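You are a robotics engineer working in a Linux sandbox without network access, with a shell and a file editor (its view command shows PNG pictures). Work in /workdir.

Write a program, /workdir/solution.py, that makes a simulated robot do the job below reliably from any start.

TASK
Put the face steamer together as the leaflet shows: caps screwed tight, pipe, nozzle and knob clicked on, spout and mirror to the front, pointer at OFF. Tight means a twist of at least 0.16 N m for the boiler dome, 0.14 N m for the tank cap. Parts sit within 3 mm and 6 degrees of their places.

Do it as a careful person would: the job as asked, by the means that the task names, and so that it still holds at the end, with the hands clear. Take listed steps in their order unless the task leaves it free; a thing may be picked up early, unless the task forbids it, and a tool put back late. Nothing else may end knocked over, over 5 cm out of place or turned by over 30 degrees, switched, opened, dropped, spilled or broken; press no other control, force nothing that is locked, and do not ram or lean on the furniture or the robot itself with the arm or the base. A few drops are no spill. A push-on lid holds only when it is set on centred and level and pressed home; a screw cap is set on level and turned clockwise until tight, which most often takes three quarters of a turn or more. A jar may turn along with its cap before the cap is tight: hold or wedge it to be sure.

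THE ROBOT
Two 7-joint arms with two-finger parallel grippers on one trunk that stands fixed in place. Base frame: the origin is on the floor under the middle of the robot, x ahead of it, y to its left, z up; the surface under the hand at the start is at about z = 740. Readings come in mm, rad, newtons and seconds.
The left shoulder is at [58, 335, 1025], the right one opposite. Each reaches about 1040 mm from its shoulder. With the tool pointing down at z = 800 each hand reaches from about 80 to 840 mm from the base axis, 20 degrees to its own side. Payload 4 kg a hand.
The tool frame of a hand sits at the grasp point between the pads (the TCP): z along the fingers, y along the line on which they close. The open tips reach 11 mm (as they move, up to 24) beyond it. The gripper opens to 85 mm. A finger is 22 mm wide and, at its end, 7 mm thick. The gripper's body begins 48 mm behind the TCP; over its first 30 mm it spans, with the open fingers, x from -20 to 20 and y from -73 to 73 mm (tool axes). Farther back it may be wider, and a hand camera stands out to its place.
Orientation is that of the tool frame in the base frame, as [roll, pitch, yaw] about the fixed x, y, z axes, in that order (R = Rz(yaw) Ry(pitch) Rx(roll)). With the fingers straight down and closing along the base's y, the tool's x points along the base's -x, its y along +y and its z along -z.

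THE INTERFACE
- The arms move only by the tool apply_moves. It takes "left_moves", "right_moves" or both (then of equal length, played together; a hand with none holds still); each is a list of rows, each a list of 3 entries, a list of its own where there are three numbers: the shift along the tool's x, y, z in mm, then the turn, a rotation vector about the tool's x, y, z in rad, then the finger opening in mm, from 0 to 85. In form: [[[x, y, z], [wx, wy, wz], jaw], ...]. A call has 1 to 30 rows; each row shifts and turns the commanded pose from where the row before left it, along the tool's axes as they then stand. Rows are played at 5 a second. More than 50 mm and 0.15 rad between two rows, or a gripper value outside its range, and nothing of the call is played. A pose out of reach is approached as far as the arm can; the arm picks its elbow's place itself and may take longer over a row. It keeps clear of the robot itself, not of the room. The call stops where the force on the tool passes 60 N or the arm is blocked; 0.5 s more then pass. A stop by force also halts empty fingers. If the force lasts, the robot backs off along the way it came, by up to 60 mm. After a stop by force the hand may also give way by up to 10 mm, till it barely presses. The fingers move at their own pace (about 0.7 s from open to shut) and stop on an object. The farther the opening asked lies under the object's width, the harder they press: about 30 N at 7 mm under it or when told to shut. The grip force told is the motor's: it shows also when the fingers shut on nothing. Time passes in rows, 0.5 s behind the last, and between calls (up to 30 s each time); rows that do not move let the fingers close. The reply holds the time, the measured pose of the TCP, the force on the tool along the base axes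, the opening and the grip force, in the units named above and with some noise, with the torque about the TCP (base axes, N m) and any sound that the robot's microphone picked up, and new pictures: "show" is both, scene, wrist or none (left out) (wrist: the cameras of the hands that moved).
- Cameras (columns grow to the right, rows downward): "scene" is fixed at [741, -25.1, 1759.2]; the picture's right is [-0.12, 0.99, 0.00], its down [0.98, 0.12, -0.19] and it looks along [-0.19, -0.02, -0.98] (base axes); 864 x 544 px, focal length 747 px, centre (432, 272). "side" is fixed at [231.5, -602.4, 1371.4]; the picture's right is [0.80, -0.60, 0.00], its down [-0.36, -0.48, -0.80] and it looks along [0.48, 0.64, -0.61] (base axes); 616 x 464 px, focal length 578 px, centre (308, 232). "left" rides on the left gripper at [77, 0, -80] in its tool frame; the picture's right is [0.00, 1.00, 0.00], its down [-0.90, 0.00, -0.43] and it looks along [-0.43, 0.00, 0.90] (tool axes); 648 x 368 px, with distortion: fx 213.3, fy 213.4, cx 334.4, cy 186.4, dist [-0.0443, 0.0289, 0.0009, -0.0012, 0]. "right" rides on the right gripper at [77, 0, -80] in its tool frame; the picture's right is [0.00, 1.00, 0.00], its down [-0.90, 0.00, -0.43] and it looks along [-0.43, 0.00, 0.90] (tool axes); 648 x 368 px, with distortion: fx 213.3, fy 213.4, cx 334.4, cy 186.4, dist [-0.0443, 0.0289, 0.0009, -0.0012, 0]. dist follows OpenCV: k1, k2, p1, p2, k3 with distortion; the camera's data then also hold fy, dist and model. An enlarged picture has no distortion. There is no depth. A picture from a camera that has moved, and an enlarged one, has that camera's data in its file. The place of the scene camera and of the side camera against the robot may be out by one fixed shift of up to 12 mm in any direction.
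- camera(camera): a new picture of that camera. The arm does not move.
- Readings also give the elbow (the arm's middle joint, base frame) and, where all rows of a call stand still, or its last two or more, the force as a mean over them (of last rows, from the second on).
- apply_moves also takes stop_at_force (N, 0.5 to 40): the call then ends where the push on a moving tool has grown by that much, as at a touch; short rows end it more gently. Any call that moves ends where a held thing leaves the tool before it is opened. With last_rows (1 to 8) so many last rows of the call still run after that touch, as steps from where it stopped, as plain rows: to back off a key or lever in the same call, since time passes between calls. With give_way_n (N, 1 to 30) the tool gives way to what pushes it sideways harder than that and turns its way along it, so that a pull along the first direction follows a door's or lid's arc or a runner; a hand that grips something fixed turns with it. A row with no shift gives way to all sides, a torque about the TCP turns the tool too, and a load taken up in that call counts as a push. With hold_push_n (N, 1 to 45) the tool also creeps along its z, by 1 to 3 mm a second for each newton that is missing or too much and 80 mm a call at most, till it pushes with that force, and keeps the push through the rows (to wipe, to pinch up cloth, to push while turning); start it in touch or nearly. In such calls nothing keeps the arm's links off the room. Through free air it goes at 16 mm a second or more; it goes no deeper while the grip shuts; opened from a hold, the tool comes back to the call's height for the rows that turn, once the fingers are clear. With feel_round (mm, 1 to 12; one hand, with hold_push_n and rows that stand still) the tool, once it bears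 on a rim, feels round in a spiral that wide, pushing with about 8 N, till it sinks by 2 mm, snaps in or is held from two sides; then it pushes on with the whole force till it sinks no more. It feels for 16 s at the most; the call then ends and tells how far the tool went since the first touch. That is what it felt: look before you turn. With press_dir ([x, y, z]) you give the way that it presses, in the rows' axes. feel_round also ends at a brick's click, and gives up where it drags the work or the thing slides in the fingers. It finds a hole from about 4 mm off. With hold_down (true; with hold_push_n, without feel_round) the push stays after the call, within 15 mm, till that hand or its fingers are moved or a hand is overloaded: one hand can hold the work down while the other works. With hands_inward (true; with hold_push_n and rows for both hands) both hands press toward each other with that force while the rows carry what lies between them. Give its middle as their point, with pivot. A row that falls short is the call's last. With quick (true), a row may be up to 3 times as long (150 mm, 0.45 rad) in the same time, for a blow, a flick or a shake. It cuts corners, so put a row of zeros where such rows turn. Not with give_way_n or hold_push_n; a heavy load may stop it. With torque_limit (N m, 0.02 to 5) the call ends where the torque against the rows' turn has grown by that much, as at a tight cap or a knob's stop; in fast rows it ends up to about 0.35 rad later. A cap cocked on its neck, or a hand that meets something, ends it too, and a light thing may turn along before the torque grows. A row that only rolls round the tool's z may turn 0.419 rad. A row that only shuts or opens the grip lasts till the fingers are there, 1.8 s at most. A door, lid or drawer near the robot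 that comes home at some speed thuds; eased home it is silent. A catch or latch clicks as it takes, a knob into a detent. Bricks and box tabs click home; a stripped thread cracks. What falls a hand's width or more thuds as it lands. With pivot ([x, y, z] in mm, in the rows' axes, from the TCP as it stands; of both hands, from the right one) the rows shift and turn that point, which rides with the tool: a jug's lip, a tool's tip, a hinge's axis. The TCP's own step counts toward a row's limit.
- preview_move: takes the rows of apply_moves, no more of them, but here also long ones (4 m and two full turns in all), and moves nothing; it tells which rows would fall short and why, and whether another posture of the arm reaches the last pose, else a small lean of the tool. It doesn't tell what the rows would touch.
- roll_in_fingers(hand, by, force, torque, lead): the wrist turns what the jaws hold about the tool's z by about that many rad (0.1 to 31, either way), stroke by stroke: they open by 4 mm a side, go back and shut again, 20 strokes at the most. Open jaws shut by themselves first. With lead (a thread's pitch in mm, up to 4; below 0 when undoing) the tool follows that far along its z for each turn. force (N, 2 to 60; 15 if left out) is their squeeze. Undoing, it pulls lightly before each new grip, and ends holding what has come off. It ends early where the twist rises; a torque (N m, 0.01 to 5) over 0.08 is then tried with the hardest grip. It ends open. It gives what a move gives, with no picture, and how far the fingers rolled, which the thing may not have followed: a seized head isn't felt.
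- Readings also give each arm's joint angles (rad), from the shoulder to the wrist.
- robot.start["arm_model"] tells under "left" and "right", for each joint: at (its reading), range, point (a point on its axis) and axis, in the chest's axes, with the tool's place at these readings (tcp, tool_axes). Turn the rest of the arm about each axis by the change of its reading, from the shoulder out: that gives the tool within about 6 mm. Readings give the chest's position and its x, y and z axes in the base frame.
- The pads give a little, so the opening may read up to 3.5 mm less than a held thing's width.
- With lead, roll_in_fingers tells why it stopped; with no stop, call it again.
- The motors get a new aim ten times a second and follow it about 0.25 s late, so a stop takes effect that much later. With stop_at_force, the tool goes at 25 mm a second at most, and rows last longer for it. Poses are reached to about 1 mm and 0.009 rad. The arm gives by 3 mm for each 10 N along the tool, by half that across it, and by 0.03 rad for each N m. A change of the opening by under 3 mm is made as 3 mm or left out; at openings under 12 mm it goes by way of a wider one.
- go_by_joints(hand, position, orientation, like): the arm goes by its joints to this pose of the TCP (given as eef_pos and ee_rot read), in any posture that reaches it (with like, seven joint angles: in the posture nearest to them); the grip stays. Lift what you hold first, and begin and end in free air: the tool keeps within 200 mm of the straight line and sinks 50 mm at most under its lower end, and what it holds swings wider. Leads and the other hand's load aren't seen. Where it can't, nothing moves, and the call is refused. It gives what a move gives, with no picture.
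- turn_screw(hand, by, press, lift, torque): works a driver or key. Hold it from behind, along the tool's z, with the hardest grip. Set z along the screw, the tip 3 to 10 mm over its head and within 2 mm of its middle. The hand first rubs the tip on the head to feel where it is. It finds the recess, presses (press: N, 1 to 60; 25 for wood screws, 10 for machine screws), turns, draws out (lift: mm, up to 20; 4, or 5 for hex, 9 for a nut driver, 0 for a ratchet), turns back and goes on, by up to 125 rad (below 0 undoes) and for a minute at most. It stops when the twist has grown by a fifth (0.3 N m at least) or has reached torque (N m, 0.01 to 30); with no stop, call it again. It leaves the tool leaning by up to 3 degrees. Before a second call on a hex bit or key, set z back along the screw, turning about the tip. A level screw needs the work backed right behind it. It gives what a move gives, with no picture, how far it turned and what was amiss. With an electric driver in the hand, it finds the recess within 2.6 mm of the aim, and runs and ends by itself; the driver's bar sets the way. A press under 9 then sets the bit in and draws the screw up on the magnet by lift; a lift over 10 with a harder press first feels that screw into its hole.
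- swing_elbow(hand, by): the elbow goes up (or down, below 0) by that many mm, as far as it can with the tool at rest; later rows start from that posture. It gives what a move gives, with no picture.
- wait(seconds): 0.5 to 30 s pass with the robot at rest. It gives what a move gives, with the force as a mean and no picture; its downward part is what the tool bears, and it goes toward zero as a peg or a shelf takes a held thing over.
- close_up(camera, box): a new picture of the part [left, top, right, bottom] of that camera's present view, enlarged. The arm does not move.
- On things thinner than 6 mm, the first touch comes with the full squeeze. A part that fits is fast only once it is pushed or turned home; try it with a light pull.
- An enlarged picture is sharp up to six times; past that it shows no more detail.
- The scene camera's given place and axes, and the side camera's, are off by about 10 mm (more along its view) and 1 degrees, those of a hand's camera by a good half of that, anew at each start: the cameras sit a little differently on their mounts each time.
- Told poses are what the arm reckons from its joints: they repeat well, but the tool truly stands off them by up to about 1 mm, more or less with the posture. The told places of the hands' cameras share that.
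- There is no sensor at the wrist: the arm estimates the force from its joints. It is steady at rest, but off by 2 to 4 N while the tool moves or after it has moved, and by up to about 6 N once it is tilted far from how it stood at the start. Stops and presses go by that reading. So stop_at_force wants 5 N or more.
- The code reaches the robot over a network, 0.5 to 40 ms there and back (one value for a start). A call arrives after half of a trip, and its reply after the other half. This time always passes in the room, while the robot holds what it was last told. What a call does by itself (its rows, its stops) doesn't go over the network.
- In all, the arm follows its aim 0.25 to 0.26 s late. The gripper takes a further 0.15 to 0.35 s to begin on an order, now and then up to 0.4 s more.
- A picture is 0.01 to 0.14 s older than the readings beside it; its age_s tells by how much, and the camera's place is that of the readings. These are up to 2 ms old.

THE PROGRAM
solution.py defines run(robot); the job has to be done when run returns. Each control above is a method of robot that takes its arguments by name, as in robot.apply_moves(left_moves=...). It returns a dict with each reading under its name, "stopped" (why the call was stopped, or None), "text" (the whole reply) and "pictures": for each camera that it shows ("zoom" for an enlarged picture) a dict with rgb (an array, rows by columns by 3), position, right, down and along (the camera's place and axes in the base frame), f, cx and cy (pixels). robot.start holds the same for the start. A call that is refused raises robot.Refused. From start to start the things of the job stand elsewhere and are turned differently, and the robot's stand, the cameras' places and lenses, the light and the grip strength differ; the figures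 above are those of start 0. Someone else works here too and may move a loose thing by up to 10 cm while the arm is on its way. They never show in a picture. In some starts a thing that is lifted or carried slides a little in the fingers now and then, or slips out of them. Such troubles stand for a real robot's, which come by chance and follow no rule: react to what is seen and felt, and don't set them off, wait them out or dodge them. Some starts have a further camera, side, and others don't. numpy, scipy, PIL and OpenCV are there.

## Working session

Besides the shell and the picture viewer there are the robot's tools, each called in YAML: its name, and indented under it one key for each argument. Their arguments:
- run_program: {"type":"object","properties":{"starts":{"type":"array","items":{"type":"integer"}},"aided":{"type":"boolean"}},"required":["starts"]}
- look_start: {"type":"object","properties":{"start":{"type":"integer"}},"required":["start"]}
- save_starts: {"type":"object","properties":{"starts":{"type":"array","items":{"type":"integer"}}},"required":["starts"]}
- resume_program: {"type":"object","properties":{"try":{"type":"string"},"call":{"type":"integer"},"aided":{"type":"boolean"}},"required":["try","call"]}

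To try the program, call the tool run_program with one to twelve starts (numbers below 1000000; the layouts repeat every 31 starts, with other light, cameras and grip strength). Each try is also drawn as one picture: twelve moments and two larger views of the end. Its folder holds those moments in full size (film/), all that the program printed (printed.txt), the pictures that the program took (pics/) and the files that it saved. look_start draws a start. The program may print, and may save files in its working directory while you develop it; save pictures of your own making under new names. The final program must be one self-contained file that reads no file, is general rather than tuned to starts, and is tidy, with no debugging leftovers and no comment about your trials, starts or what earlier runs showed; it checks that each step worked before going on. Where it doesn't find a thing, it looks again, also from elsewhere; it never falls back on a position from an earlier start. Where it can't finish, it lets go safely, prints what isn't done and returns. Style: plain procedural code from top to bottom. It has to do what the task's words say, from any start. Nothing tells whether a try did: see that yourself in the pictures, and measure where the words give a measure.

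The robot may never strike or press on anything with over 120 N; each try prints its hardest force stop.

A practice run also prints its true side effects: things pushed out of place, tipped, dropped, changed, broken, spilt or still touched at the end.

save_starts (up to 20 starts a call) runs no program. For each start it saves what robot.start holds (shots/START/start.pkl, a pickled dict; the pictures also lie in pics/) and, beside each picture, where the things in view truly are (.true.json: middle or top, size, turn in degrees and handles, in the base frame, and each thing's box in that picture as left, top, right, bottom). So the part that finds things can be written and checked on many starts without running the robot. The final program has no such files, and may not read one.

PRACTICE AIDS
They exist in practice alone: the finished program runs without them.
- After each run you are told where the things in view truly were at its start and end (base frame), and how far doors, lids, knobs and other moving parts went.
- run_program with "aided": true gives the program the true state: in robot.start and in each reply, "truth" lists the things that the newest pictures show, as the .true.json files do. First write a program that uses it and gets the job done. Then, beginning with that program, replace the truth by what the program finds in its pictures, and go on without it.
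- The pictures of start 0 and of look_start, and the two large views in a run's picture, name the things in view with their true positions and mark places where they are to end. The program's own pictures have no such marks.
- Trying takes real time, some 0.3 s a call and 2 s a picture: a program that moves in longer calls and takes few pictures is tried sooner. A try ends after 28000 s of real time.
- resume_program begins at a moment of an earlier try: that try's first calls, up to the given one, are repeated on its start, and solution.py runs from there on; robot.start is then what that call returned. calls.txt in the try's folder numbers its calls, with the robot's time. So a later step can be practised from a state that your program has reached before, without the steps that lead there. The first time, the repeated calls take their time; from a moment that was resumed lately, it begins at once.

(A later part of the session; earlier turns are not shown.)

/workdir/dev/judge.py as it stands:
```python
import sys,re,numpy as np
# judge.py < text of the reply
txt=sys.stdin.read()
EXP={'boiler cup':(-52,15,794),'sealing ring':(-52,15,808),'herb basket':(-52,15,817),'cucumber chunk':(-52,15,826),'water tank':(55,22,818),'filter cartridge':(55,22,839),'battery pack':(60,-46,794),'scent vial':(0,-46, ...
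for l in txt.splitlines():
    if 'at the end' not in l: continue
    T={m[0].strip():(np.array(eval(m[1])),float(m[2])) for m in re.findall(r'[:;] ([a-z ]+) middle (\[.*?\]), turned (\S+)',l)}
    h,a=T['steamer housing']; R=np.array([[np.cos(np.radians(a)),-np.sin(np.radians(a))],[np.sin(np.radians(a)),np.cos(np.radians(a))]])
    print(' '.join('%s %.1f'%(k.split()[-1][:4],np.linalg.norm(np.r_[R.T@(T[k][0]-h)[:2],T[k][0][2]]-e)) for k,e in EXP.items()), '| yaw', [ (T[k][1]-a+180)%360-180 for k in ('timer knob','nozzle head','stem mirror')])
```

run_program:
  starts: [20,21,22,23,24,25,26,27,28,29,30]

```text
start 20: the program ran to its end; ended at 685 s after 390 calls; force stops 0; side effects: none; picture: runs/031_start20/film.png
truly, at the start (base frame, mm): steamer housing middle [633.0, -3.0, 772.0], turned -81.0 degrees; boiler cup middle [502.0, 213.0, 772.0], turned -91.0 degrees; sealing ring middle [700.0, 333.0, 755.0], turned -91.0 degrees; herb basket middle [696.0, 208.0, 759.0], turned -91.0 degrees; cucumber chunk middle [653.0, 269.0, 764.0], turned -91.0 degrees; water tank middle [522.0, -340.0, 790.0], turned -94.0 degrees; filter cartridge middle [631.0, -228.0, 779.0], turned -94.0 degrees; battery pack middle [622.0, -347.0, 772.0], turned -94.0 degrees; scent vial middle [577.0, -284.0, 768.0], turned -94.0 degrees; stem mirror middle [718.0, -360.0, 821.0], turned -94.0 degrees; boiler dome middle [510.0, 338.0, 783.0], turned -91.0 degrees; steam pipe middle [596.0, 206.0, 771.0], turned -91.0 degrees; nozzle head middle [607.0, 341.0, 769.0], turned -126.0 degrees; tank cap middle [531.0, -220.0, 758.0], turned -94.0 degrees; timer knob middle [726.0, -230.0, 753.0], turned -44.0 degrees; blue boiler tray middle [603.0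, 271.0, 746.0], turned -91.0 degrees
truly, at the end (base frame, mm): steamer housing middle [637.0, 2.0, 772.0], turned -87.0 degrees; boiler cup middle [649.0, 55.0, 794.0], turned -107.0 degrees; sealing ring middle [649.0, 55.0, 808.0], turned -118.0 degrees; herb basket middle [648.0, 54.0, 817.0], turned -107.0 degrees; cucumber chunk middle [647.0, 54.0, 826.0], turned -117.0 degrees; water tank middle [662.0, -52.0, 818.0], turned 2.0 degrees; filter cartridge middle [662.0, -53.0, 839.0], turned -78.0 degrees; battery pack middle [594.0, -60.0, 794.0], turned -87.0 degrees; scent vial middle [592.0, 0.0, 796.0], turned -53.0 degrees; stem mirror middle [697.0, 3.0, 849.0], turned -87.0 degrees; boiler dome middle [650.0, 55.0, 832.0], turned 72.0 degrees; steam pipe middle [650.0, 55.0, 882.0], turned -108.0 degrees; nozzle head middle [640.0, 54.0, 920.0], turned -88.0 degrees; tank cap middle [662.0, -52.0, 866.0], turned 58.0 degrees; timer knob middle [585.0, 58.0, 801.0], turned -88.0 degrees; blue boiler tray middle [603.0, 271.0, 746.0], turned -91.0 degrees
The cup is in place.
The tank is in place.
The filter is in place.
The ring is in place.
The basket is in place.
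The cucumber is in place.
The dome is in place.
The cap is in place.
The knob is in place.
The vial is in place.
The battery is in place.
The pipe is in place.
The nozzle is in place.
The mirror is in place.

start 21: the program ran to its end; ended at 699 s after 398 calls; force stops 0; side effects: none; picture: runs/031_start21/film.png
truly, at the start (base frame, mm): steamer housing middle [612.0, -103.0, 772.0], turned -99.0 degrees; boiler cup middle [525.0, 107.0, 772.0], turned -92.0 degrees; sealing ring middle [724.0, 226.0, 755.0], turned -92.0 degrees; herb basket middle [720.0, 101.0, 759.0], turned -92.0 degrees; cucumber chunk middle [677.0, 162.0, 764.0], turned -92.0 degrees; water tank middle [519.0, -434.0, 790.0], turned -90.0 degrees; filter cartridge middle [618.0, -314.0, 779.0], turned -90.0 degrees; battery pack middle [619.0, -434.0, 772.0], turned -90.0 degrees; scent vial middle [568.0, -374.0, 768.0], turned -90.0 degrees; stem mirror middle [715.0, -439.0, 821.0], turned -90.0 degrees; boiler dome middle [534.0, 232.0, 783.0], turned -92.0 degrees; steam pipe middle [620.0, 99.0, 771.0], turned -92.0 degrees; nozzle head middle [631.0, 235.0, 769.0], turned -127.0 degrees; tank cap middle [518.0, -314.0, 758.0], turned -90.0 degrees; timer knob middle [713.0, -309.0, 753.0], turned -40.0 degrees; blue tank tray middle [613.0, -374.0, 752.0], turned -90.0 degrees
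truly, at the end (base frame, mm): steamer housing middle [613.0, -103.0, 772.0], turned -100.0 degrees; boiler cup middle [637.0, -54.0, 794.0], turned -112.0 degrees; sealing ring middle [636.0, -55.0, 808.0], turned -100.0 degrees; herb basket middle [635.0, -55.0, 817.0], turned -112.0 degrees; cucumber chunk middle [636.0, -54.0, 826.0], turned -112.0 degrees; water tank middle [625.0, -161.0, 818.0], turned -11.0 degrees; filter cartridge middle [624.0, -160.0, 839.0], turned -82.0 degrees; battery pack middle [557.0, -154.0, 794.0], turned 80.0 degrees; scent vial middle [567.0, -95.0, 796.0], turned -50.0 degrees; stem mirror middle [671.0, -116.0, 849.0], turned -101.0 degrees; boiler dome middle [636.0, -55.0, 832.0], turned 38.0 degrees; steam pipe middle [636.0, -55.0, 882.0], turned -102.0 degrees; nozzle head middle [627.0, -53.0, 920.0], turned -101.0 degrees; tank cap middle [625.0, -161.0, 866.0], turned 60.0 degrees; timer knob middle [574.0, -37.0, 801.0], turned -100.0 degrees; blue tank tray middle [614.0, -377.0, 752.0], turned -90.0 degrees
The cup is in place.
The tank is in place.
The filter is in place.
The ring is in place.
The basket is in place.
The cucumber is in place.
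The dome is in place.
The cap is in place.
The knob is in place.
The vial is in place.
The battery is in place.
The pipe is in place.
The nozzle is in place.
The mirror is in place.

start 22: the program ran to its end; ended at 744 s after 417 calls; force stops 0; side effects: none; picture: runs/031_start22/film.png
truly, at the start (base frame, mm): steamer housing middle [606.0, 53.0, 772.0], turned -98.0 degrees; boiler cup middle [515.0, 252.0, 772.0], turned -92.0 degrees; sealing ring middle [714.0, 371.0, 755.0], turned -92.0 degrees; herb basket middle [709.0, 246.0, 759.0], turned -92.0 degrees; cucumber chunk middle [666.0, 307.0, 764.0], turned -92.0 degrees; water tank middle [531.0, -298.0, 790.0], turned -82.0 degrees; filter cartridge middle [613.0, -165.0, 779.0], turned -82.0 degrees; battery pack middle [630.0, -284.0, 772.0], turned -82.0 degrees; scent vial middle [572.0, -232.0, 768.0], turned -82.0 degrees; stem mirror middle [726.0, -275.0, 821.0], turned -82.0 degrees; boiler dome middle [524.0, 377.0, 783.0], turned -92.0 degrees; steam pipe middle [609.0, 244.0, 771.0], turned -92.0 degrees; nozzle head middle [621.0, 380.0, 769.0], turned -127.0 degrees; tank cap middle [514.0, -179.0, 758.0], turned -82.0 degrees; timer knob middle [706.0, -147.0, 753.0], turned -32.0 degrees; towel middle [622.0, -538.0, 761.0], its own corners [[533.0, -507.0, 743.0], [656.0, -582.0, 743.0], [766.0, -558.0, 743.0], [540.0, -470.0, 743.0]], 26% lying open
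truly, at the end (base frame, mm): steamer housing middle [606.0, 53.0, 772.0], turned -99.0 degrees; boiler cup middle [630.0, 102.0, 794.0], turned -101.0 degrees; sealing ring middle [629.0, 102.0, 808.0], turned -120.0 degrees; herb basket middle [629.0, 102.0, 817.0], turned -111.0 degrees; cucumber chunk middle [630.0, 101.0, 826.0], turned -111.0 degrees; water tank middle [620.0, -5.0, 818.0], turned -10.0 degrees; filter cartridge middle [618.0, -4.0, 839.0], turned -61.0 degrees; battery pack middle [552.0, 1.0, 794.0], turned -99.0 degrees; scent vial middle [561.0, 60.0, 796.0], turned -61.0 degrees; stem mirror middle [665.0, 42.0, 849.0], turned -99.0 degrees; boiler dome middle [629.0, 102.0, 832.0], turned 79.0 degrees; steam pipe middle [629.0, 102.0, 882.0], turned -102.0 degrees; nozzle head middle [620.0, 104.0, 920.0], turned -99.0 degrees; tank cap middle [620.0, -5.0, 866.0], turned 148.0 degrees; timer knob middle [566.0, 118.0, 801.0], turned -99.0 degrees; blue boiler tray middle [616.0, 309.0, 746.0], turned -92.0 degrees
The cup is in place.
The tank is in place.
The filter is in place.
The ring is in place.
The basket is in place.
The cucumber is in place.
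The dome is in place.
The cap is in place.
The knob is in place.
The vial is in place.
The battery is in place.
The pipe is in place.
The nozzle is in place.
The mirror is in place.

start 23: the program ran to its end; ended at 653 s after 376 calls; force stops 0; side effects: none; picture: runs/031_start23/film.png
truly, at the start (base frame, mm): steamer housing middle [626.0, 52.0, 772.0], turned -81.0 degrees; boiler cup middle [516.0, 262.0, 772.0], turned -91.0 degrees; sealing ring middle [714.0, 383.0, 755.0], turned -91.0 degrees; herb basket middle [711.0, 258.0, 759.0], turned -91.0 degrees; cucumber chunk middle [667.0, 319.0, 764.0], turned -91.0 degrees; water tank middle [521.0, -286.0, 790.0], turned -88.0 degrees; filter cartridge middle [617.0, -162.0, 779.0], turned -88.0 degrees; battery pack middle [621.0, -282.0, 772.0], turned -88.0 degrees; scent vial middle [569.0, -224.0, 768.0], turned -88.0 degrees; stem mirror middle [718.0, -284.0, 821.0], turned -88.0 degrees; boiler dome middle [524.0, 387.0, 783.0], turned -91.0 degrees; steam pipe middle [611.0, 255.0, 771.0], turned -91.0 degrees; nozzle head middle [621.0, 390.0, 769.0], turned -126.0 degrees; tank cap middle [517.0, -166.0, 758.0], turned -88.0 degrees; timer knob middle [712.0, -154.0, 753.0], turned -38.0 degrees; blue tank tray middle [614.0, -223.0, 752.0], turned -88.0 degrees
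truly, at the end (base frame, mm): steamer housing middle [625.0, 52.0, 772.0], turned -81.0 degrees; boiler cup middle [632.0, 106.0, 794.0], turned -102.0 degrees; sealing ring middle [631.0, 106.0, 808.0], turned -125.0 degrees; herb basket middle [631.0, 106.0, 817.0], turned -116.0 degrees; cucumber chunk middle [631.0, 106.0, 826.0], turned -112.0 degrees; water tank middle [656.0, 2.0, 818.0], turned 8.0 degrees; filter cartridge middle [655.0, 2.0, 839.0], turned -83.0 degrees; battery pack middle [590.0, -14.0, 794.0], turned -81.0 degrees; scent vial middle [581.0, 45.0, 796.0], turned -49.0 degrees; stem mirror middle [685.0, 60.0, 849.0], turned -81.0 degrees; boiler dome middle [632.0, 106.0, 832.0], turned 78.0 degrees; steam pipe middle [632.0, 106.0, 882.0], turned -102.0 degrees; nozzle head middle [622.0, 105.0, 920.0], turned -81.0 degrees; tank cap middle [656.0, 2.0, 866.0], turned 120.0 degrees; timer knob middle [567.0, 102.0, 801.0], turned -81.0 degrees; blue boiler tray middle [617.0, 320.0, 746.0], turned -91.0 degrees
The cup is in place.
The tank is in place.
The filter is in place.
The ring is in place.
The basket is in place.
The cucumber is in place.
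The dome is in place.
The cap is in place.
The knob is in place.
The vial is in place.
The battery is in place.
The pipe is in place.
The nozzle is in place.
The mirror is in place.

start 24: the program ran to its end; ended at 734 s after 429 calls; force stops 0; side effects: none; picture: runs/031_start24/film.png
truly, at the start (base frame, mm): steamer housing middle [653.0, 5.0, 772.0], turned -97.0 degrees; boiler cup middle [560.0, 218.0, 772.0], turned -89.0 degrees; sealing ring middle [753.0, 346.0, 755.0], turned -89.0 degrees; herb basket middle [755.0, 221.0, 759.0], turned -89.0 degrees; cucumber chunk middle [709.0, 281.0, 764.0], turned -89.0 degrees; water tank middle [550.0, -316.0, 790.0], turned -100.0 degrees; filter cartridge middle [669.0, -214.0, 779.0], turned -100.0 degrees; battery pack middle [649.0, -333.0, 772.0], turned -100.0 degrees; scent vial middle [610.0, -265.0, 768.0], turned -100.0 degrees; stem mirror middle [744.0, -354.0, 821.0], turned -100.0 degrees; boiler dome middle [563.0, 343.0, 783.0], turned -89.0 degrees; steam pipe middle [655.0, 215.0, 771.0], turned -89.0 degrees; nozzle head middle [660.0, 350.0, 769.0], turned -124.0 degrees; tank cap middle [571.0, -197.0, 758.0], turned -100.0 degrees; timer knob middle [764.0, -225.0, 753.0], turned -50.0 degrees; blue boiler tray middle [659.0, 280.0, 746.0], turned -89.0 degrees
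truly, at the end (base frame, mm): steamer housing middle [649.0, 7.0, 772.0], turned -103.0 degrees; boiler cup middle [675.0, 54.0, 794.0], turned -101.0 degrees; sealing ring middle [675.0, 54.0, 808.0], turned -134.0 degrees; herb basket middle [675.0, 55.0, 817.0], turned -112.0 degrees; cucumber chunk middle [674.0, 54.0, 826.0], turned -112.0 degrees; water tank middle [658.0, -51.0, 818.0], turned -13.0 degrees; filter cartridge middle [657.0, -51.0, 839.0], turned -84.0 degrees; battery pack middle [591.0, -41.0, 794.0], turned -103.0 degrees; scent vial middle [604.0, 18.0, 796.0], turned -73.0 degrees; stem mirror middle [706.0, -8.0, 849.0], turned -103.0 degrees; boiler dome middle [675.0, 55.0, 832.0], turned 78.0 degrees; steam pipe middle [675.0, 55.0, 882.0], turned -92.0 degrees; nozzle head middle [665.0, 57.0, 921.0], turned -102.0 degrees; tank cap middle [658.0, -51.0, 866.0], turned 46.0 degrees; timer knob middle [613.0, 75.0, 801.0], turned -103.0 degrees; blue tank tray middle [654.0, -273.0, 752.0], turned -100.0 degrees
The cup is in place.
The tank is in place.
The filter is in place.
The ring is in place.
The basket is in place.
The cucumber is in place.
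The dome is in place.
The cap is in place.
The knob is in place.
The vial is in place.
The battery is in place.
The pipe is in place.
The nozzle is in place.
The mirror is in place.

start 25: the program ran to its end; ended at 727 s after 403 calls; force stops 0; side effects: none; picture: runs/031_start25/film.png
truly, at the start (base frame, mm): steamer housing middle [645.0, -4.0, 772.0], turned -81.0 degrees; boiler cup middle [564.0, 204.0, 772.0], turned -91.0 degrees; sealing ring middle [762.0, 326.0, 755.0], turned -91.0 degrees; herb basket middle [759.0, 201.0, 759.0], turned -91.0 degrees; cucumber chunk middle [716.0, 261.0, 764.0], turned -91.0 degrees; water tank middle [561.0, -336.0, 790.0], turned -89.0 degrees; filter cartridge middle [658.0, -215.0, 779.0], turned -89.0 degrees; battery pack middle [660.0, -335.0, 772.0], turned -89.0 degrees; scent vial middle [609.0, -276.0, 768.0], turned -89.0 degrees; stem mirror middle [757.0, -338.0, 821.0], turned -89.0 degrees; boiler dome middle [572.0, 329.0, 783.0], turned -91.0 degrees; steam pipe middle [659.0, 198.0, 771.0], turned -91.0 degrees; nozzle head middle [669.0, 333.0, 769.0], turned -126.0 degrees; tank cap middle [558.0, -216.0, 758.0], turned -89.0 degrees; timer knob middle [753.0, -208.0, 753.0], turned -39.0 degrees; blue boiler tray middle [666.0, 262.0, 746.0], turned -91.0 degrees
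truly, at the end (base frame, mm): steamer housing middle [644.0, -3.0, 772.0], turned -84.0 degrees; boiler cup middle [653.0, 50.0, 794.0], turned -135.0 degrees; sealing ring middle [653.0, 50.0, 808.0], turned -135.0 degrees; herb basket middle [653.0, 50.0, 817.0], turned -104.0 degrees; cucumber chunk middle [653.0, 51.0, 826.0], turned -114.0 degrees; water tank middle [672.0, -55.0, 818.0], turned 6.0 degrees; filter cartridge middle [672.0, -54.0, 839.0], turned -73.0 degrees; battery pack middle [606.0, -67.0, 794.0], turned -84.0 degrees; scent vial middle [599.0, -8.0, 796.0], turned -43.0 degrees; stem mirror middle [702.0, 2.0, 849.0], turned -84.0 degrees; boiler dome middle [653.0, 51.0, 832.0], turned 76.0 degrees; steam pipe middle [653.0, 51.0, 882.0], turned -104.0 degrees; nozzle head middle [643.0, 50.0, 920.0], turned -84.0 degrees; tank cap middle [672.0, -55.0, 866.0], turned 97.0 degrees; timer knob middle [588.0, 49.0, 801.0], turned -85.0 degrees; blue tank tray middle [655.0, -278.0, 752.0], turned -90.0 degrees
The cup is in place.
The tank is in place.
The filter is in place.
The ring is in place.
The basket is in place.
The cucumber is in place.
The dome is in place.
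The cap is in place.
The knob is in place.
The vial is in place.
The battery is in place.
The pipe is in place.
The nozzle is in place.
The mirror is in place.

start 26: the program ran to its end; ended at 718 s after 402 calls; force stops 0; side effects: none; picture: runs/031_start26/film.png
truly, at the start (base frame, mm): steamer housing middle [588.0, 44.0, 772.0], turned -88.0 degrees; boiler cup middle [523.0, 266.0, 772.0], turned -90.0 degrees; sealing ring middle [719.0, 390.0, 755.0], turned -90.0 degrees; herb basket middle [718.0, 265.0, 759.0], turned -90.0 degrees; cucumber chunk middle [674.0, 325.0, 764.0], turned -90.0 degrees; water tank middle [521.0, -267.0, 790.0], turned -96.0 degrees; filter cartridge middle [633.0, -158.0, 779.0], turned -96.0 degrees; battery pack middle [620.0, -278.0, 772.0], turned -96.0 degrees; scent vial middle [577.0, -213.0, 768.0], turned -96.0 degrees; stem mirror middle [716.0, -293.0, 821.0], turned -96.0 degrees; boiler dome middle [529.0, 390.0, 783.0], turned -90.0 degrees; steam pipe middle [618.0, 260.0, 771.0], turned -90.0 degrees; nozzle head middle [626.0, 396.0, 769.0], turned -125.0 degrees; tank cap middle [533.0, -148.0, 758.0], turned -96.0 degrees; timer knob middle [728.0, -164.0, 753.0], turned -46.0 degrees; blue tank tray middle [621.0, -218.0, 752.0], turned -96.0 degrees
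truly, at the end (base frame, mm): steamer housing middle [588.0, 44.0, 772.0], turned -88.0 degrees; boiler cup middle [601.0, 97.0, 794.0], turned -98.0 degrees; sealing ring middle [600.0, 97.0, 808.0], turned -122.0 degrees; herb basket middle [600.0, 97.0, 817.0], turned -108.0 degrees; cucumber chunk middle [602.0, 97.0, 826.0], turned -107.0 degrees; water tank middle [612.0, -10.0, 818.0], turned -89.0 degrees; filter cartridge middle [611.0, -10.0, 839.0], turned -75.0 degrees; battery pack middle [545.0, -17.0, 794.0], turned -88.0 degrees; scent vial middle [542.0, 43.0, 796.0], turned -63.0 degrees; stem mirror middle [647.0, 45.0, 849.0], turned -88.0 degrees; boiler dome middle [601.0, 97.0, 832.0], turned 72.0 degrees; steam pipe middle [601.0, 97.0, 882.0], turned -98.0 degrees; nozzle head middle [591.0, 97.0, 921.0], turned -88.0 degrees; tank cap middle [612.0, -10.0, 866.0], turned 55.0 degrees; timer knob middle [536.0, 100.0, 801.0], turned -88.0 degrees; blue boiler tray middle [624.0, 325.0, 746.0], turned -90.0 degrees
The cup is in place.
The tank is in place.
The filter is in place.
The ring is in place.
The basket is in place.
The cucumber is in place.
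The dome is in place.
The cap is in place.
The knob is in place.
The vial is in place.
The battery is in place.
The pipe is in place.
The nozzle is in place.
The mirror is in place.

start 27: the program ran to its end; ended at 685 s after 398 calls; force stops 0; side effects: none; picture: runs/031_start27/film.png
truly, at the start (base frame, mm): steamer housing middle [655.0, 9.0, 772.0], turned -94.0 degrees; boiler cup middle [556.0, 212.0, 772.0], turned -90.0 degrees; sealing ring middle [751.0, 338.0, 755.0], turned -90.0 degrees; herb basket middle [751.0, 213.0, 759.0], turned -90.0 degrees; cucumber chunk middle [706.0, 272.0, 764.0], turned -90.0 degrees; water tank middle [557.0, -305.0, 790.0], turned -101.0 degrees; filter cartridge middle [678.0, -206.0, 779.0], turned -101.0 degrees; battery pack middle [656.0, -324.0, 772.0], turned -101.0 degrees; scent vial middle [618.0, -256.0, 768.0], turned -101.0 degrees; stem mirror middle [750.0, -347.0, 821.0], turned -101.0 degrees; boiler dome middle [561.0, 337.0, 783.0], turned -90.0 degrees; steam pipe middle [651.0, 207.0, 771.0], turned -90.0 degrees; nozzle head middle [658.0, 343.0, 769.0], turned -125.0 degrees; tank cap middle [580.0, -187.0, 758.0], turned -101.0 degrees; timer knob middle [772.0, -219.0, 753.0], turned -51.0 degrees; blue tank tray middle [662.0, -264.0, 752.0], turned -101.0 degrees
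truly, at the end (base frame, mm): steamer housing middle [655.0, 9.0, 772.0], turned -94.0 degrees; boiler cup middle [674.0, 60.0, 794.0], turned -104.0 degrees; sealing ring middle [674.0, 60.0, 808.0], turned -124.0 degrees; herb basket middle [673.0, 60.0, 817.0], turned -104.0 degrees; cucumber chunk middle [673.0, 60.0, 826.0], turned -113.0 degrees; water tank middle [673.0, -48.0, 818.0], turned -94.0 degrees; filter cartridge middle [673.0, -49.0, 839.0], turned -76.0 degrees; battery pack middle [605.0, -46.0, 794.0], turned -95.0 degrees; scent vial middle [609.0, 13.0, 796.0], turned -75.0 degrees; stem mirror middle [714.0, 3.0, 849.0], turned -94.0 degrees; boiler dome middle [674.0, 60.0, 832.0], turned 89.0 degrees; steam pipe middle [674.0, 60.0, 882.0], turned -104.0 degrees; nozzle head middle [665.0, 61.0, 922.0], turned -95.0 degrees; tank cap middle [673.0, -48.0, 866.0], turned 75.0 degrees; timer knob middle [610.0, 71.0, 801.0], turned -96.0 degrees; blue boiler tray middle [656.0, 272.0, 746.0], turned -90.0 degrees
The cup is in place.
The tank is in place.
The filter is in place.
The ring is in place.
The basket is in place.
The cucumber is in place.
The dome is in place.
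The cap is in place.
The knob is in place.
The vial is in place.
The battery is in place.
The pipe is in place.
The nozzle is in place.
The mirror is in place.

start 28: the program ran to its end; ended at 694 s after 391 calls; force stops 0; side effects: none; picture: runs/031_start28/film.png
truly, at the start (base frame, mm): steamer housing middle [647.0, 86.0, 772.0], turned -86.0 degrees; boiler cup middle [541.0, 307.0, 772.0], turned -98.0 degrees; sealing ring middle [752.0, 402.0, 755.0], turned -98.0 degrees; herb basket middle [734.0, 279.0, 759.0], turned -98.0 degrees; cucumber chunk middle [698.0, 344.0, 764.0], turned -98.0 degrees; water tank middle [554.0, -232.0, 790.0], turned -94.0 degrees; filter cartridge middle [661.0, -119.0, 779.0], turned -94.0 degrees; battery pack middle [654.0, -239.0, 772.0], turned -94.0 degrees; scent vial middle [607.0, -176.0, 768.0], turned -94.0 degrees; stem mirror middle [750.0, -250.0, 821.0], turned -94.0 degrees; boiler dome middle [564.0, 430.0, 783.0], turned -98.0 degrees; steam pipe middle [635.0, 288.0, 771.0], turned -98.0 degrees; nozzle head middle [661.0, 421.0, 769.0], turned -133.0 degrees; tank cap middle [561.0, -113.0, 758.0], turned -94.0 degrees; timer knob middle [756.0, -120.0, 753.0], turned -44.0 degrees; blue tank tray middle [652.0, -179.0, 752.0], turned -94.0 degrees
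truly, at the end (base frame, mm): steamer housing middle [647.0, 86.0, 772.0], turned -87.0 degrees; boiler cup middle [659.0, 139.0, 794.0], turned -115.0 degrees; sealing ring middle [659.0, 138.0, 808.0], turned -146.0 degrees; herb basket middle [658.0, 138.0, 817.0], turned -115.0 degrees; cucumber chunk middle [659.0, 138.0, 826.0], turned -115.0 degrees; water tank middle [672.0, 32.0, 818.0], turned -88.0 degrees; filter cartridge middle [671.0, 32.0, 839.0], turned -80.0 degrees; battery pack middle [605.0, 23.0, 794.0], turned -87.0 degrees; scent vial middle [601.0, 83.0, 796.0], turned -60.0 degrees; stem mirror middle [705.0, 87.0, 849.0], turned -87.0 degrees; boiler dome middle [659.0, 139.0, 832.0], turned 75.0 degrees; steam pipe middle [659.0, 139.0, 882.0], turned -112.0 degrees; nozzle head middle [649.0, 138.0, 920.0], turned -87.0 degrees; tank cap middle [672.0, 32.0, 866.0], turned 98.0 degrees; timer knob middle [594.0, 141.0, 801.0], turned -87.0 degrees; blue boiler tray middle [649.0, 352.0, 746.0], turned -98.0 degrees
The cup is in place.
The tank is in place.
The filter is in place.
The ring is in place.
The basket is in place.
The cucumber is in place.
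The dome is in place.
The cap is in place.
The knob is in place.
The vial is in place.
The battery is in place.
The pipe is in place.
The nozzle is in place.
The mirror is in place.

start 29: the program ran to its end; ended at 823 s after 477 calls; force stops 0; side effects: none; picture: runs/031_start29/film.png
truly, at the start (base frame, mm): steamer housing middle [674.0, -48.0, 772.0], turned -94.0 degrees; boiler cup middle [567.0, 156.0, 772.0], turned -94.0 degrees; sealing ring middle [770.0, 268.0, 755.0], turned -94.0 degrees; herb basket middle [762.0, 143.0, 759.0], turned -94.0 degrees; cucumber chunk middle [721.0, 206.0, 764.0], turned -94.0 degrees; water tank middle [575.0, -402.0, 790.0], turned -88.0 degrees; filter cartridge middle [671.0, -278.0, 779.0], turned -88.0 degrees; battery pack middle [675.0, -398.0, 772.0], turned -88.0 degrees; scent vial middle [623.0, -340.0, 768.0], turned -88.0 degrees; stem mirror middle [772.0, -400.0, 821.0], turned -88.0 degrees; boiler dome middle [580.0, 280.0, 783.0], turned -94.0 degrees; steam pipe middle [662.0, 145.0, 771.0], turned -94.0 degrees; nozzle head middle [677.0, 279.0, 769.0], turned -129.0 degrees; tank cap middle [571.0, -282.0, 758.0], turned -88.0 degrees; timer knob middle [765.0, -270.0, 753.0], turned -38.0 degrees; blue tank tray middle [668.0, -338.0, 752.0], turned -88.0 degrees
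truly, at the end (base frame, mm): steamer housing middle [672.0, -46.0, 772.0], turned -98.0 degrees; boiler cup middle [694.0, 3.0, 794.0], turned -111.0 degrees; sealing ring middle [694.0, 3.0, 808.0], turned -108.0 degrees; herb basket middle [694.0, 3.0, 817.0], turned -111.0 degrees; cucumber chunk middle [694.0, 3.0, 826.0], turned -111.0 degrees; water tank middle [686.0, -104.0, 818.0], turned -9.0 degrees; filter cartridge middle [687.0, -103.0, 839.0], turned -75.0 degrees; battery pack middle [619.0, -100.0, 794.0], turned 82.0 degrees; scent vial middle [627.0, -40.0, 796.0], turned -56.0 degrees; stem mirror middle [731.0, -57.0, 849.0], turned -98.0 degrees; boiler dome middle [694.0, 3.0, 832.0], turned 59.0 degrees; steam pipe middle [694.0, 3.0, 882.0], turned -107.0 degrees; nozzle head middle [685.0, 4.0, 921.0], turned -98.0 degrees; tank cap middle [686.0, -104.0, 866.0], turned 113.0 degrees; timer knob middle [631.0, 18.0, 801.0], turned -97.0 degrees; blue tank tray middle [668.0, -340.0, 752.0], turned -89.0 degrees
The cup is in place.
The tank is in place.
The filter is in place.
The ring is in place.
The basket is in place.
The cucumber is in place.
The dome is in place.
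The cap is in place.
The knob is in place.
The vial is in place.
The battery is in place.
The pipe is in place.
The nozzle is in place.
The mirror is in place.

start 30: the program ran to its end; ended at 720 s after 417 calls; force stops 0; side effects: none; picture: runs/031_start30/film.png
truly, at the start (base frame, mm): steamer housing middle [669.0, 107.0, 772.0], turned -84.0 degrees; boiler cup middle [569.0, 319.0, 772.0], turned -84.0 degrees; sealing ring middle [751.0, 462.0, 755.0], turned -84.0 degrees; herb basket middle [763.0, 338.0, 759.0], turned -84.0 degrees; cucumber chunk middle [712.0, 393.0, 764.0], turned -84.0 degrees; water tank middle [570.0, -206.0, 790.0], turned -92.0 degrees; filter cartridge middle [674.0, -89.0, 779.0], turned -92.0 degrees; battery pack middle [670.0, -209.0, 772.0], turned -92.0 degrees; scent vial middle [622.0, -148.0, 768.0], turned -92.0 degrees; stem mirror middle [766.0, -218.0, 821.0], turned -92.0 degrees; boiler dome middle [561.0, 444.0, 783.0], turned -84.0 degrees; steam pipe middle [664.0, 323.0, 771.0], turned -84.0 degrees; nozzle head middle [657.0, 459.0, 769.0], turned -119.0 degrees; tank cap middle [574.0, -86.0, 758.0], turned -92.0 degrees; timer knob middle [769.0, -88.0, 753.0], turned -42.0 degrees; blue tank tray middle [667.0, -149.0, 752.0], turned -92.0 degrees
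truly, at the end (base frame, mm): steamer housing middle [669.0, 107.0, 772.0], turned -85.0 degrees; boiler cup middle [680.0, 160.0, 794.0], turned -99.0 degrees; sealing ring middle [679.0, 160.0, 808.0], turned -132.0 degrees; herb basket middle [679.0, 160.0, 817.0], turned -88.0 degrees; cucumber chunk middle [680.0, 160.0, 826.0], turned -109.0 degrees; water tank middle [696.0, 54.0, 818.0], turned -86.0 degrees; filter cartridge middle [695.0, 53.0, 839.0], turned -78.0 degrees; battery pack middle [629.0, 44.0, 794.0], turned -85.0 degrees; scent vial middle [623.0, 103.0, 796.0], turned -67.0 degrees; stem mirror middle [729.0, 110.0, 849.0], turned -85.0 degrees; boiler dome middle [680.0, 160.0, 832.0], turned 94.0 degrees; steam pipe middle [680.0, 160.0, 882.0], turned -100.0 degrees; nozzle head middle [670.0, 160.0, 920.0], turned -86.0 degrees; tank cap middle [696.0, 54.0, 866.0], turned 102.0 degrees; timer knob middle [614.0, 161.0, 801.0], turned -85.0 degrees; blue boiler tray middle [662.0, 388.0, 746.0], turned -84.0 degrees
The cup is in place.
The tank is in place.
The filter is in place.
The ring is in place.
The basket is in place.
The cucumber is in place.
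The dome is in place.
The cap is in place.
The knob is in place.
The vial is in place.
The battery is in place.
The pipe is in place.
The nozzle is in place.
The mirror is in place.
```

```bash
cd /workdir; cmp solution.py runs/031_start20/solution.py && echo same; cp solution.py dev/solution_031.py; ls runs/031_start29; for d in runs/031_start*; do echo $d $(grep -c "camera" $d/calls.txt) cam: $(grep " camera" $d/calls.txt | tr '\n' ';') other: $(grep -v "s apply_moves$\|s close_up$\|s camera$\|s go_by_joints$" $d/calls.txt | head -5); done; cat > /tmp/ends.txt <<'EOF'
20 at the end: steamer housing middle [637.0, 2.0, 772.0], turned -87.0 degrees; boiler cup middle [649.0, 55.0, 794.0], turned -107.0 degrees; sealing ring middle [649.0, 55.0, 808.0], turned -118.0 degrees; herb basket middle [648.0, 54.0, 817.0], turned -107.0 degrees; cucumber chunk middle [647.0, 54.0, 826.0], turned -117.0 degrees; water tank middle [662.0, -52.0, 818.0], turned 2.0 degrees; filter cartridge middle [662.0, -53.0, 839.0], turned -78.0 degrees; battery pack middle [594.0, -60.0, 794.0], turned -87.0 degrees; scent vial middle [592.0, 0.0, 796.0], turned -53.0 degrees; stem mirror middle [697.0, 3.0, 849.0], turned -87.0 degrees; boiler dome middle [650.0, 55.0, 832.0], turned 72.0 degrees; steam pipe middle [650.0, 55.0, 882.0], turned -108.0 degrees; nozzle head middle [640.0, 54.0, 920.0], turned -88.0 degrees; tank cap middle [662.0, -52.0, 866.0], turned 58.0 degrees; timer knob middle [585.0, 58.0, 801.0], turned -88.0 degrees
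21 at the end: steamer housing middle [613.0, -103.0, 772.0], turned -100.0 degrees; boiler cup middle [637.0, -54.0, 794.0], turned -112.0 degrees; sealing ring middle [636.0, -55.0, 808.0], turned -100.0 degrees; herb basket middle [635.0, -55.0, 817.0], turned -112.0 degrees; cucumber chunk middle [636.0, -54.0, 826.0], turned -112.0 degrees; water tank middle [625.0, -161.0, 818.0], turned -11.0 degrees; filter cartridge middle [624.0, -160.0, 839.0], turned -82.0 degrees; battery pack middle [557.0, -154.0, 794.0], turned 80.0 degrees; scent vial middle [567.0, -95.0, 796.0], turned -50.0 degrees; stem mirror middle [671.0, -116.0, 849.0], turned -101.0 degrees; boiler dome middle [636.0, -55.0, 832.0], turned 38.0 degrees; steam pipe middle [636.0, -55.0, 882.0], turned -102.0 degrees; nozzle head middle [627.0, -53.0, 920.0], turned -101.0 degrees; tank cap middle [625.0, -161.0, 866.0], turned 60.0 degrees; timer knob middle [574.0, -37.0, 801.0], turned -100.0 degrees
22 at the end: steamer housing middle [606.0, 53.0, 772.0], turned -99.0 degrees; boiler cup middle [630.0, 102.0, 794.0], turned -101.0 degrees; sealing ring middle [629.0, 102.0, 808.0], turned -120.0 degrees; herb basket middle [629.0, 102.0, 817.0], turned -111.0 degrees; cucumber chunk middle [630.0, 101.0, 826.0], turned -111.0 degrees; water tank middle [620.0, -5.0, 818.0], turned -10.0 degrees; filter cartridge middle [618.0, -4.0, 839.0], turned -61.0 degrees; battery pack middle [552.0, 1.0, 794.0], turned -99.0 degrees; scent vial middle [561.0, 60.0, 796.0], turned -61.0 degrees; stem mirror middle [665.0, 42.0, 849.0], turned -99.0 degrees; boiler dome middle [629.0, 102.0, 832.0], turned 79.0 degrees; steam pipe middle [629.0, 102.0, 882.0], turned -102.0 degrees; nozzle head middle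 [620.0, 104.0, 920.0], turned -99.0 degrees; tank cap middle [620.0, -5.0, 866.0], turned 148.0 degrees; timer knob middle [566.0, 118.0, 801.0], turned -99.0 degrees
23 at the end: steamer housing middle [625.0, 52.0, 772.0], turned -81.0 degrees; boiler cup middle [632.0, 106.0, 794.0], turned -102.0 degrees; sealing ring middle [631.0, 106.0, 808.0], turned -125.0 degrees; herb basket middle [631.0, 106.0, 817.0], turned -116.0 degrees; cucumber chunk middle [631.0, 106.0, 826.0], turned -112.0 degrees; water tank middle [656.0, 2.0, 818.0], turned 8.0 degrees; filter cartridge middle [655.0, 2.0, 839.0], turned -83.0 degrees; battery pack middle [590.0, -14.0, 794.0], turned -81.0 degrees; scent vial middle [581.0, 45.0, 796.0], turned -49.0 degrees; stem mirror middle [685.0, 60.0, 849.0], turned -81.0 degrees; boiler dome middle [632.0, 106.0, 832.0], turned 78.0 degrees; steam pipe middle [632.0, 106.0, 882.0], turned -102.0 degrees; nozzle head middle [622.0, 105.0, 920.0], turned -81.0 degrees; tank cap middle [656.0, 2.0, 866.0], turned 120.0 degrees; timer knob middle [567.0, 102.0, 801.0], turned -81.0 degrees
24 at the end: steamer housing middle [649.0, 7.0, 772.0], turned -103.0 degrees; boiler cup middle [675.0, 54.0, 794.0], turned -101.0 degrees; sealing ring middle [675.0, 54.0, 808.0], turned -134.0 degrees; herb basket middle [675.0, 55.0, 817.0], turned -112.0 degrees; cucumber chunk middle [674.0, 54.0, 826.0], turned -112.0 degrees; water tank middle [658.0, -51.0, 818.0], turned -13.0 degrees; filter cartridge middle [657.0, -51.0, 839.0], turned -84.0 degrees; battery pack middle [591.0, -41.0, 794.0], turned -103.0 degrees; scent vial middle [604.0, 18.0, 796.0], turned -73.0 degrees; stem mirror middle [706.0, -8.0, 849.0], turned -103.0 degrees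; boiler dome middle [675.0, 55.0, 832.0], turned 78.0 degrees; steam pipe middle [675.0, 55.0, 882.0], turned -92.0 degrees; nozzle head middle [665.0, 57.0, 921.0], turned -102.0 degrees; tank cap middle [658.0, -51.0, 866.0], turned 46.0 degrees; timer knob middle [613.0, 75.0, 801.0], turned -103.0 degrees
25 at the end: steamer housing middle [644.0, -3.0, 772.0], turned -84.0 degrees; boiler cup middle [653.0, 50.0, 794.0], turned -135.0 degrees; sealing ring middle [653.0, 50.0, 808.0], turned -135.0 degrees; herb basket middle [653.0, 50.0, 817.0], turned -104.0 degrees; cucumber chunk middle [653.0, 51.0, 826.0], turned -114.0 degrees; water tank middle [672.0, -55.0, 818.0], turned 6.0 degrees; filter cartridge middle [672.0, -54.0, 839.0], turned -73.0 degrees; battery pack middle [606.0, -67.0, 794.0], turned -84.0 degrees; scent vial middle [599.0, -8.0, 796.0], turned -43.0 degrees; stem mirror middle [702.0, 2.0, 849.0], turned -84.0 degrees; boiler dome middle [653.0, 51.0, 832.0], turned 76.0 degrees; steam pipe middle [653.0, 51.0, 882.0], turned -104.0 degrees; nozzle head middle [643.0, 50.0, 920.0], turned -84.0 degrees; tank cap middle [672.0, -55.0, 866.0], turned 97.0 degrees; timer knob middle [588.0, 49.0, 801.0], turned -85.0 degrees
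26 at the end: steamer housing middle [588.0, 44.0, 772.0], turned -88.0 degrees; boiler cup middle [601.0, 97.0, 794.0], turned -98.0 degrees; sealing ring middle [600.0, 97.0, 808.0], turned -122.0 degrees; herb basket middle [600.0, 97.0, 817.0], turned -108.0 degrees; cucumber chunk middle [602.0, 97.0, 826.0], turned -107.0 degrees; water tank middle [612.0, -10.0, 818.0], turned -89.0 degrees; filter cartridge middle [611.0, -10.0, 839.0], turned -75.0 degrees; battery pack middle [545.0, -17.0, 794.0], turned -88.0 degrees; scent vial middle [542.0, 43.0, 796.0], turned -63.0 degrees; stem mirror middle [647.0, 45.0, 849.0], turned -88.0 degrees; boiler dome middle [601.0, 97.0, 832.0], turned 72.0 degrees; steam pipe middle [601.0, 97.0, 882.0], turned -98.0 degrees; nozzle head middle [591.0, 97.0, 921.0], turned -88.0 degrees; tank cap middle [612.0, -10.0, 866.0], turned 55.0 degrees; timer knob middle [536.0, 100.0, 801.0], turned -88.0 degrees
27 at the end: steamer housing middle [655.0, 9.0, 772.0], turned -94.0 degrees; boiler cup middle [674.0, 60.0, 794.0], turned -104.0 degrees; sealing ring middle [674.0, 60.0, 808.0], turned -124.0 degrees; herb basket middle [673.0, 60.0, 817.0], turned -104.0 degrees; cucumber chunk middle [673.0, 60.0, 826.0], turned -113.0 degrees; water tank middle [673.0, -48.0, 818.0], turned -94.0 degrees; filter cartridge middle [673.0, -49.0, 839.0], turned -76.0 degrees; battery pack middle [605.0, -46.0, 794.0], turned -95.0 degrees; scent vial middle [609.0, 13.0, 796.0], turned -75.0 degrees; stem mirror middle [714.0, 3.0, 849.0], turned -94.0 degrees; boiler dome middle [674.0, 60.0, 832.0], turned 89.0 degrees; steam pipe middle [674.0, 60.0, 882.0], turned -104.0 degrees; nozzle head middle [665.0, 61.0, 922.0], turned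 -95.0 degrees; tank cap middle [673.0, -48.0, 866.0], turned 75.0 degrees; timer knob middle [610.0, 71.0, 801.0], turned -96.0 degrees
28 at the end: steamer housing middle [647.0, 86.0, 772.0], turned -87.0 degrees; boiler cup middle [659.0, 139.0, 794.0], turned -115.0 degrees; sealing ring middle [659.0, 138.0, 808.0], turned -146.0 degrees; herb basket middle [658.0, 138.0, 817.0], turned -115.0 degrees; cucumber chunk middle [659.0, 138.0, 826.0], turned -115.0 degrees; water tank middle [672.0, 32.0, 818.0], turned -88.0 degrees; filter cartridge middle [671.0, 32.0, 839.0], turned -80.0 degrees; battery pack middle [605.0, 23.0, 794.0], turned -87.0 degrees; scent vial middle [601.0, 83.0, 796.0], turned -60.0 degrees; stem mirror middle [705.0, 87.0, 849.0], turned -87.0 degrees; boiler dome middle [659.0, 139.0, 832.0], turned 75.0 degrees; steam pipe middle [659.0, 139.0, 882.0], turned -112.0 degrees; nozzle head middle [649.0, 138.0, 920.0], turned -87.0 degrees; tank cap middle [672.0, 32.0, 866.0], turned 98.0 degrees; timer knob middle [594.0, 141.0, 801.0], turned -87.0 degrees
29 at the end: steamer housing middle [672.0, -46.0, 772.0], turned -98.0 degrees; boiler cup middle [694.0, 3.0, 794.0], turned -111.0 degrees; sealing ring middle [694.0, 3.0, 808.0], turned -108.0 degrees; herb basket middle [694.0, 3.0, 817.0], turned -111.0 degrees; cucumber chunk middle [694.0, 3.0, 826.0], turned -111.0 degrees; water tank middle [686.0, -104.0, 818.0], turned -9.0 degrees; filter cartridge middle [687.0, -103.0, 839.0], turned -75.0 degrees; battery pack middle [619.0, -100.0, 794.0], turned 82.0 degrees; scent vial middle [627.0, -40.0, 796.0], turned -56.0 degrees; stem mirror middle [731.0, -57.0, 849.0], turned -98.0 degrees; boiler dome middle [694.0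, 3.0, 832.0], turned 59.0 degrees; steam pipe middle [694.0, 3.0, 882.0], turned -107.0 degrees; nozzle head middle [685.0, 4.0, 921.0], turned -98.0 degrees; tank cap middle [686.0, -104.0, 866.0], turned 113.0 degrees; timer knob middle [631.0, 18.0, 801.0], turned -97.0 degrees
30 at the end: steamer housing middle [669.0, 107.0, 772.0], turned -85.0 degrees; boiler cup middle [680.0, 160.0, 794.0], turned -99.0 degrees; sealing ring middle [679.0, 160.0, 808.0], turned -132.0 degrees; herb basket middle [679.0, 160.0, 817.0], turned -88.0 degrees; cucumber chunk middle [680.0, 160.0, 826.0], turned -109.0 degrees; water tank middle [696.0, 54.0, 818.0], turned -86.0 degrees; filter cartridge middle [695.0, 53.0, 839.0], turned -78.0 degrees; battery pack middle [629.0, 44.0, 794.0], turned -85.0 degrees; scent vial middle [623.0, 103.0, 796.0], turned -67.0 degrees; stem mirror middle [729.0, 110.0, 849.0], turned -85.0 degrees; boiler dome middle [680.0, 160.0, 832.0], turned 94.0 degrees; steam pipe middle [680.0, 160.0, 882.0], turned -100.0 degrees; nozzle head middle [670.0, 160.0, 920.0], turned -86.0 degrees; tank cap middle [696.0, 54.0, 866.0], turned 102.0 degrees; timer knob middle [614.0, 161.0, 801.0], turned -85.0 degrees
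EOF
python3 dev/judge.py < /tmp/ends.txt
```

```text
same
calls.txt
film
film.png
pics
printed.txt
solution.py
runs/031_start20 1 cam: 5 6.1 s camera; other:
runs/031_start21 1 cam: 5 7.4 s camera; other:
runs/031_start22 1 cam: 5 24.0 s camera; other:
runs/031_start23 1 cam: 5 5.6 s camera; other:
runs/031_start24 1 cam: 5 5.7 s camera; other:
runs/031_start25 2 cam: 5 18.0 s camera;34 93.2 s camera; other:
runs/031_start26 1 cam: 5 7.4 s camera; other:
runs/031_start27 1 cam: 5 6.7 s camera; other:
runs/031_start28 1 cam: 5 7.4 s camera; other:
runs/031_start29 2 cam: 5 18.8 s camera;56 126.6 s camera; other:
runs/031_start30 1 cam: 5 7.8 s camera; other:
cup 0.4 ring 0.4 bask 1.4 chun 2.4 tank 0.3 cart 1.2 pack 0.4 vial 1.0 mirr 0.1 dome 0.8 pipe 0.8 head 1.1 cap 0.3 knob 1.2 | yaw [-1.0, -1.0, 0.0]
cup 0.4 ring 1.0 bask 1.9 chun 0.9 tank 0.1 cart 1.5 pack 0.3 vial 0.7 mirr 1.0 dome 1.0 pipe 1.0 head 1.1 cap 0.1 knob 0.3 | yaw [0.0, -1.0, -1.0]
cup 1.1 ring 0.1 bask 0.1 chun 1.5 tank 0.9 cart 1.4 pack 0.8 vial 0.5 mirr 0.4 dome 0.1 pipe 0.1 head 1.3 cap 0.9 knob 0.3 | yaw [0.0, 0.0, 0.0]
cup 0.4 ring 0.7 bask 0.7 chun 0.7 tank 1.1 cart 0.9 pack 1.1 vial 1.4 mirr 0.7 dome 0.4 pipe 0.4 head 1.3 cap 1.1 knob 0.7 | yaw [0.0, 0.0, 0.0]
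cup 0.4 ring 0.4 bask 0.8 chun 1.3 tank 0.5 cart 1.2 pack 0.3 vial 0.7 mirr 1.1 dome 0.8 pipe 0.8 head 1.0 cap 0.5 knob 0.4 | yaw [0.0, 1.0, 0.0]
cup 0.6 ring 0.6 bask 0.6 chun 0.9 tank 0.5 cart 1.4 pack 1.6 vial 0.8 mirr 2.0 dome 0.9 pipe 0.9 head 1.5 cap 0.5 knob 0.5 | yaw [-1.0, 0.0, 0.0]
cup 0.5 ring 1.3 bask 1.3 chun 1.0 tank 0.2 cart 0.9 pack 1.0 vial 0.6 mirr 1.4 dome 0.5 pipe 0.5 head 1.0 cap 0.2 knob 0.2 | yaw [0.0, 0.0, 0.0]
cup 0.4 ring 0.4 bask 0.6 chun 0.6 tank 0.6 cart 1.6 pack 1.6 vial 0.8 mirr 0.7 dome 0.4 pipe 0.4 head 1.6 cap 0.6 knob 1.1 | yaw [-2.0, -1.0, 0.0]
cup 0.4 ring 0.8 bask 1.4 chun 0.8 tank 0.3 cart 0.9 pack 1.0 vial 0.6 mirr 2.0 dome 0.4 pipe 0.4 head 1.2 cap 0.3 knob 0.3 | yaw [0.0, 0.0, 0.0]
cup 0.4 ring 0.4 bask 0.4 chun 0.4 tank 0.5 cart 1.0 pack 1.3 vial 0.7 mirr 0.7 dome 0.4 pipe 0.4 head 0.9 cap 0.5 knob 0.6 | yaw [1.0, 0.0, 0.0]
cup 0.6 ring 0.4 bask 0.4 chun 0.6 tank 0.3 cart 1.3 pack 1.0 vial 0.2 mirr 0.2 dome 0.6 pipe 0.6 head 1.3 cap 0.3 knob 0.6 | yaw [0.0, -1.0, 0.0]
```

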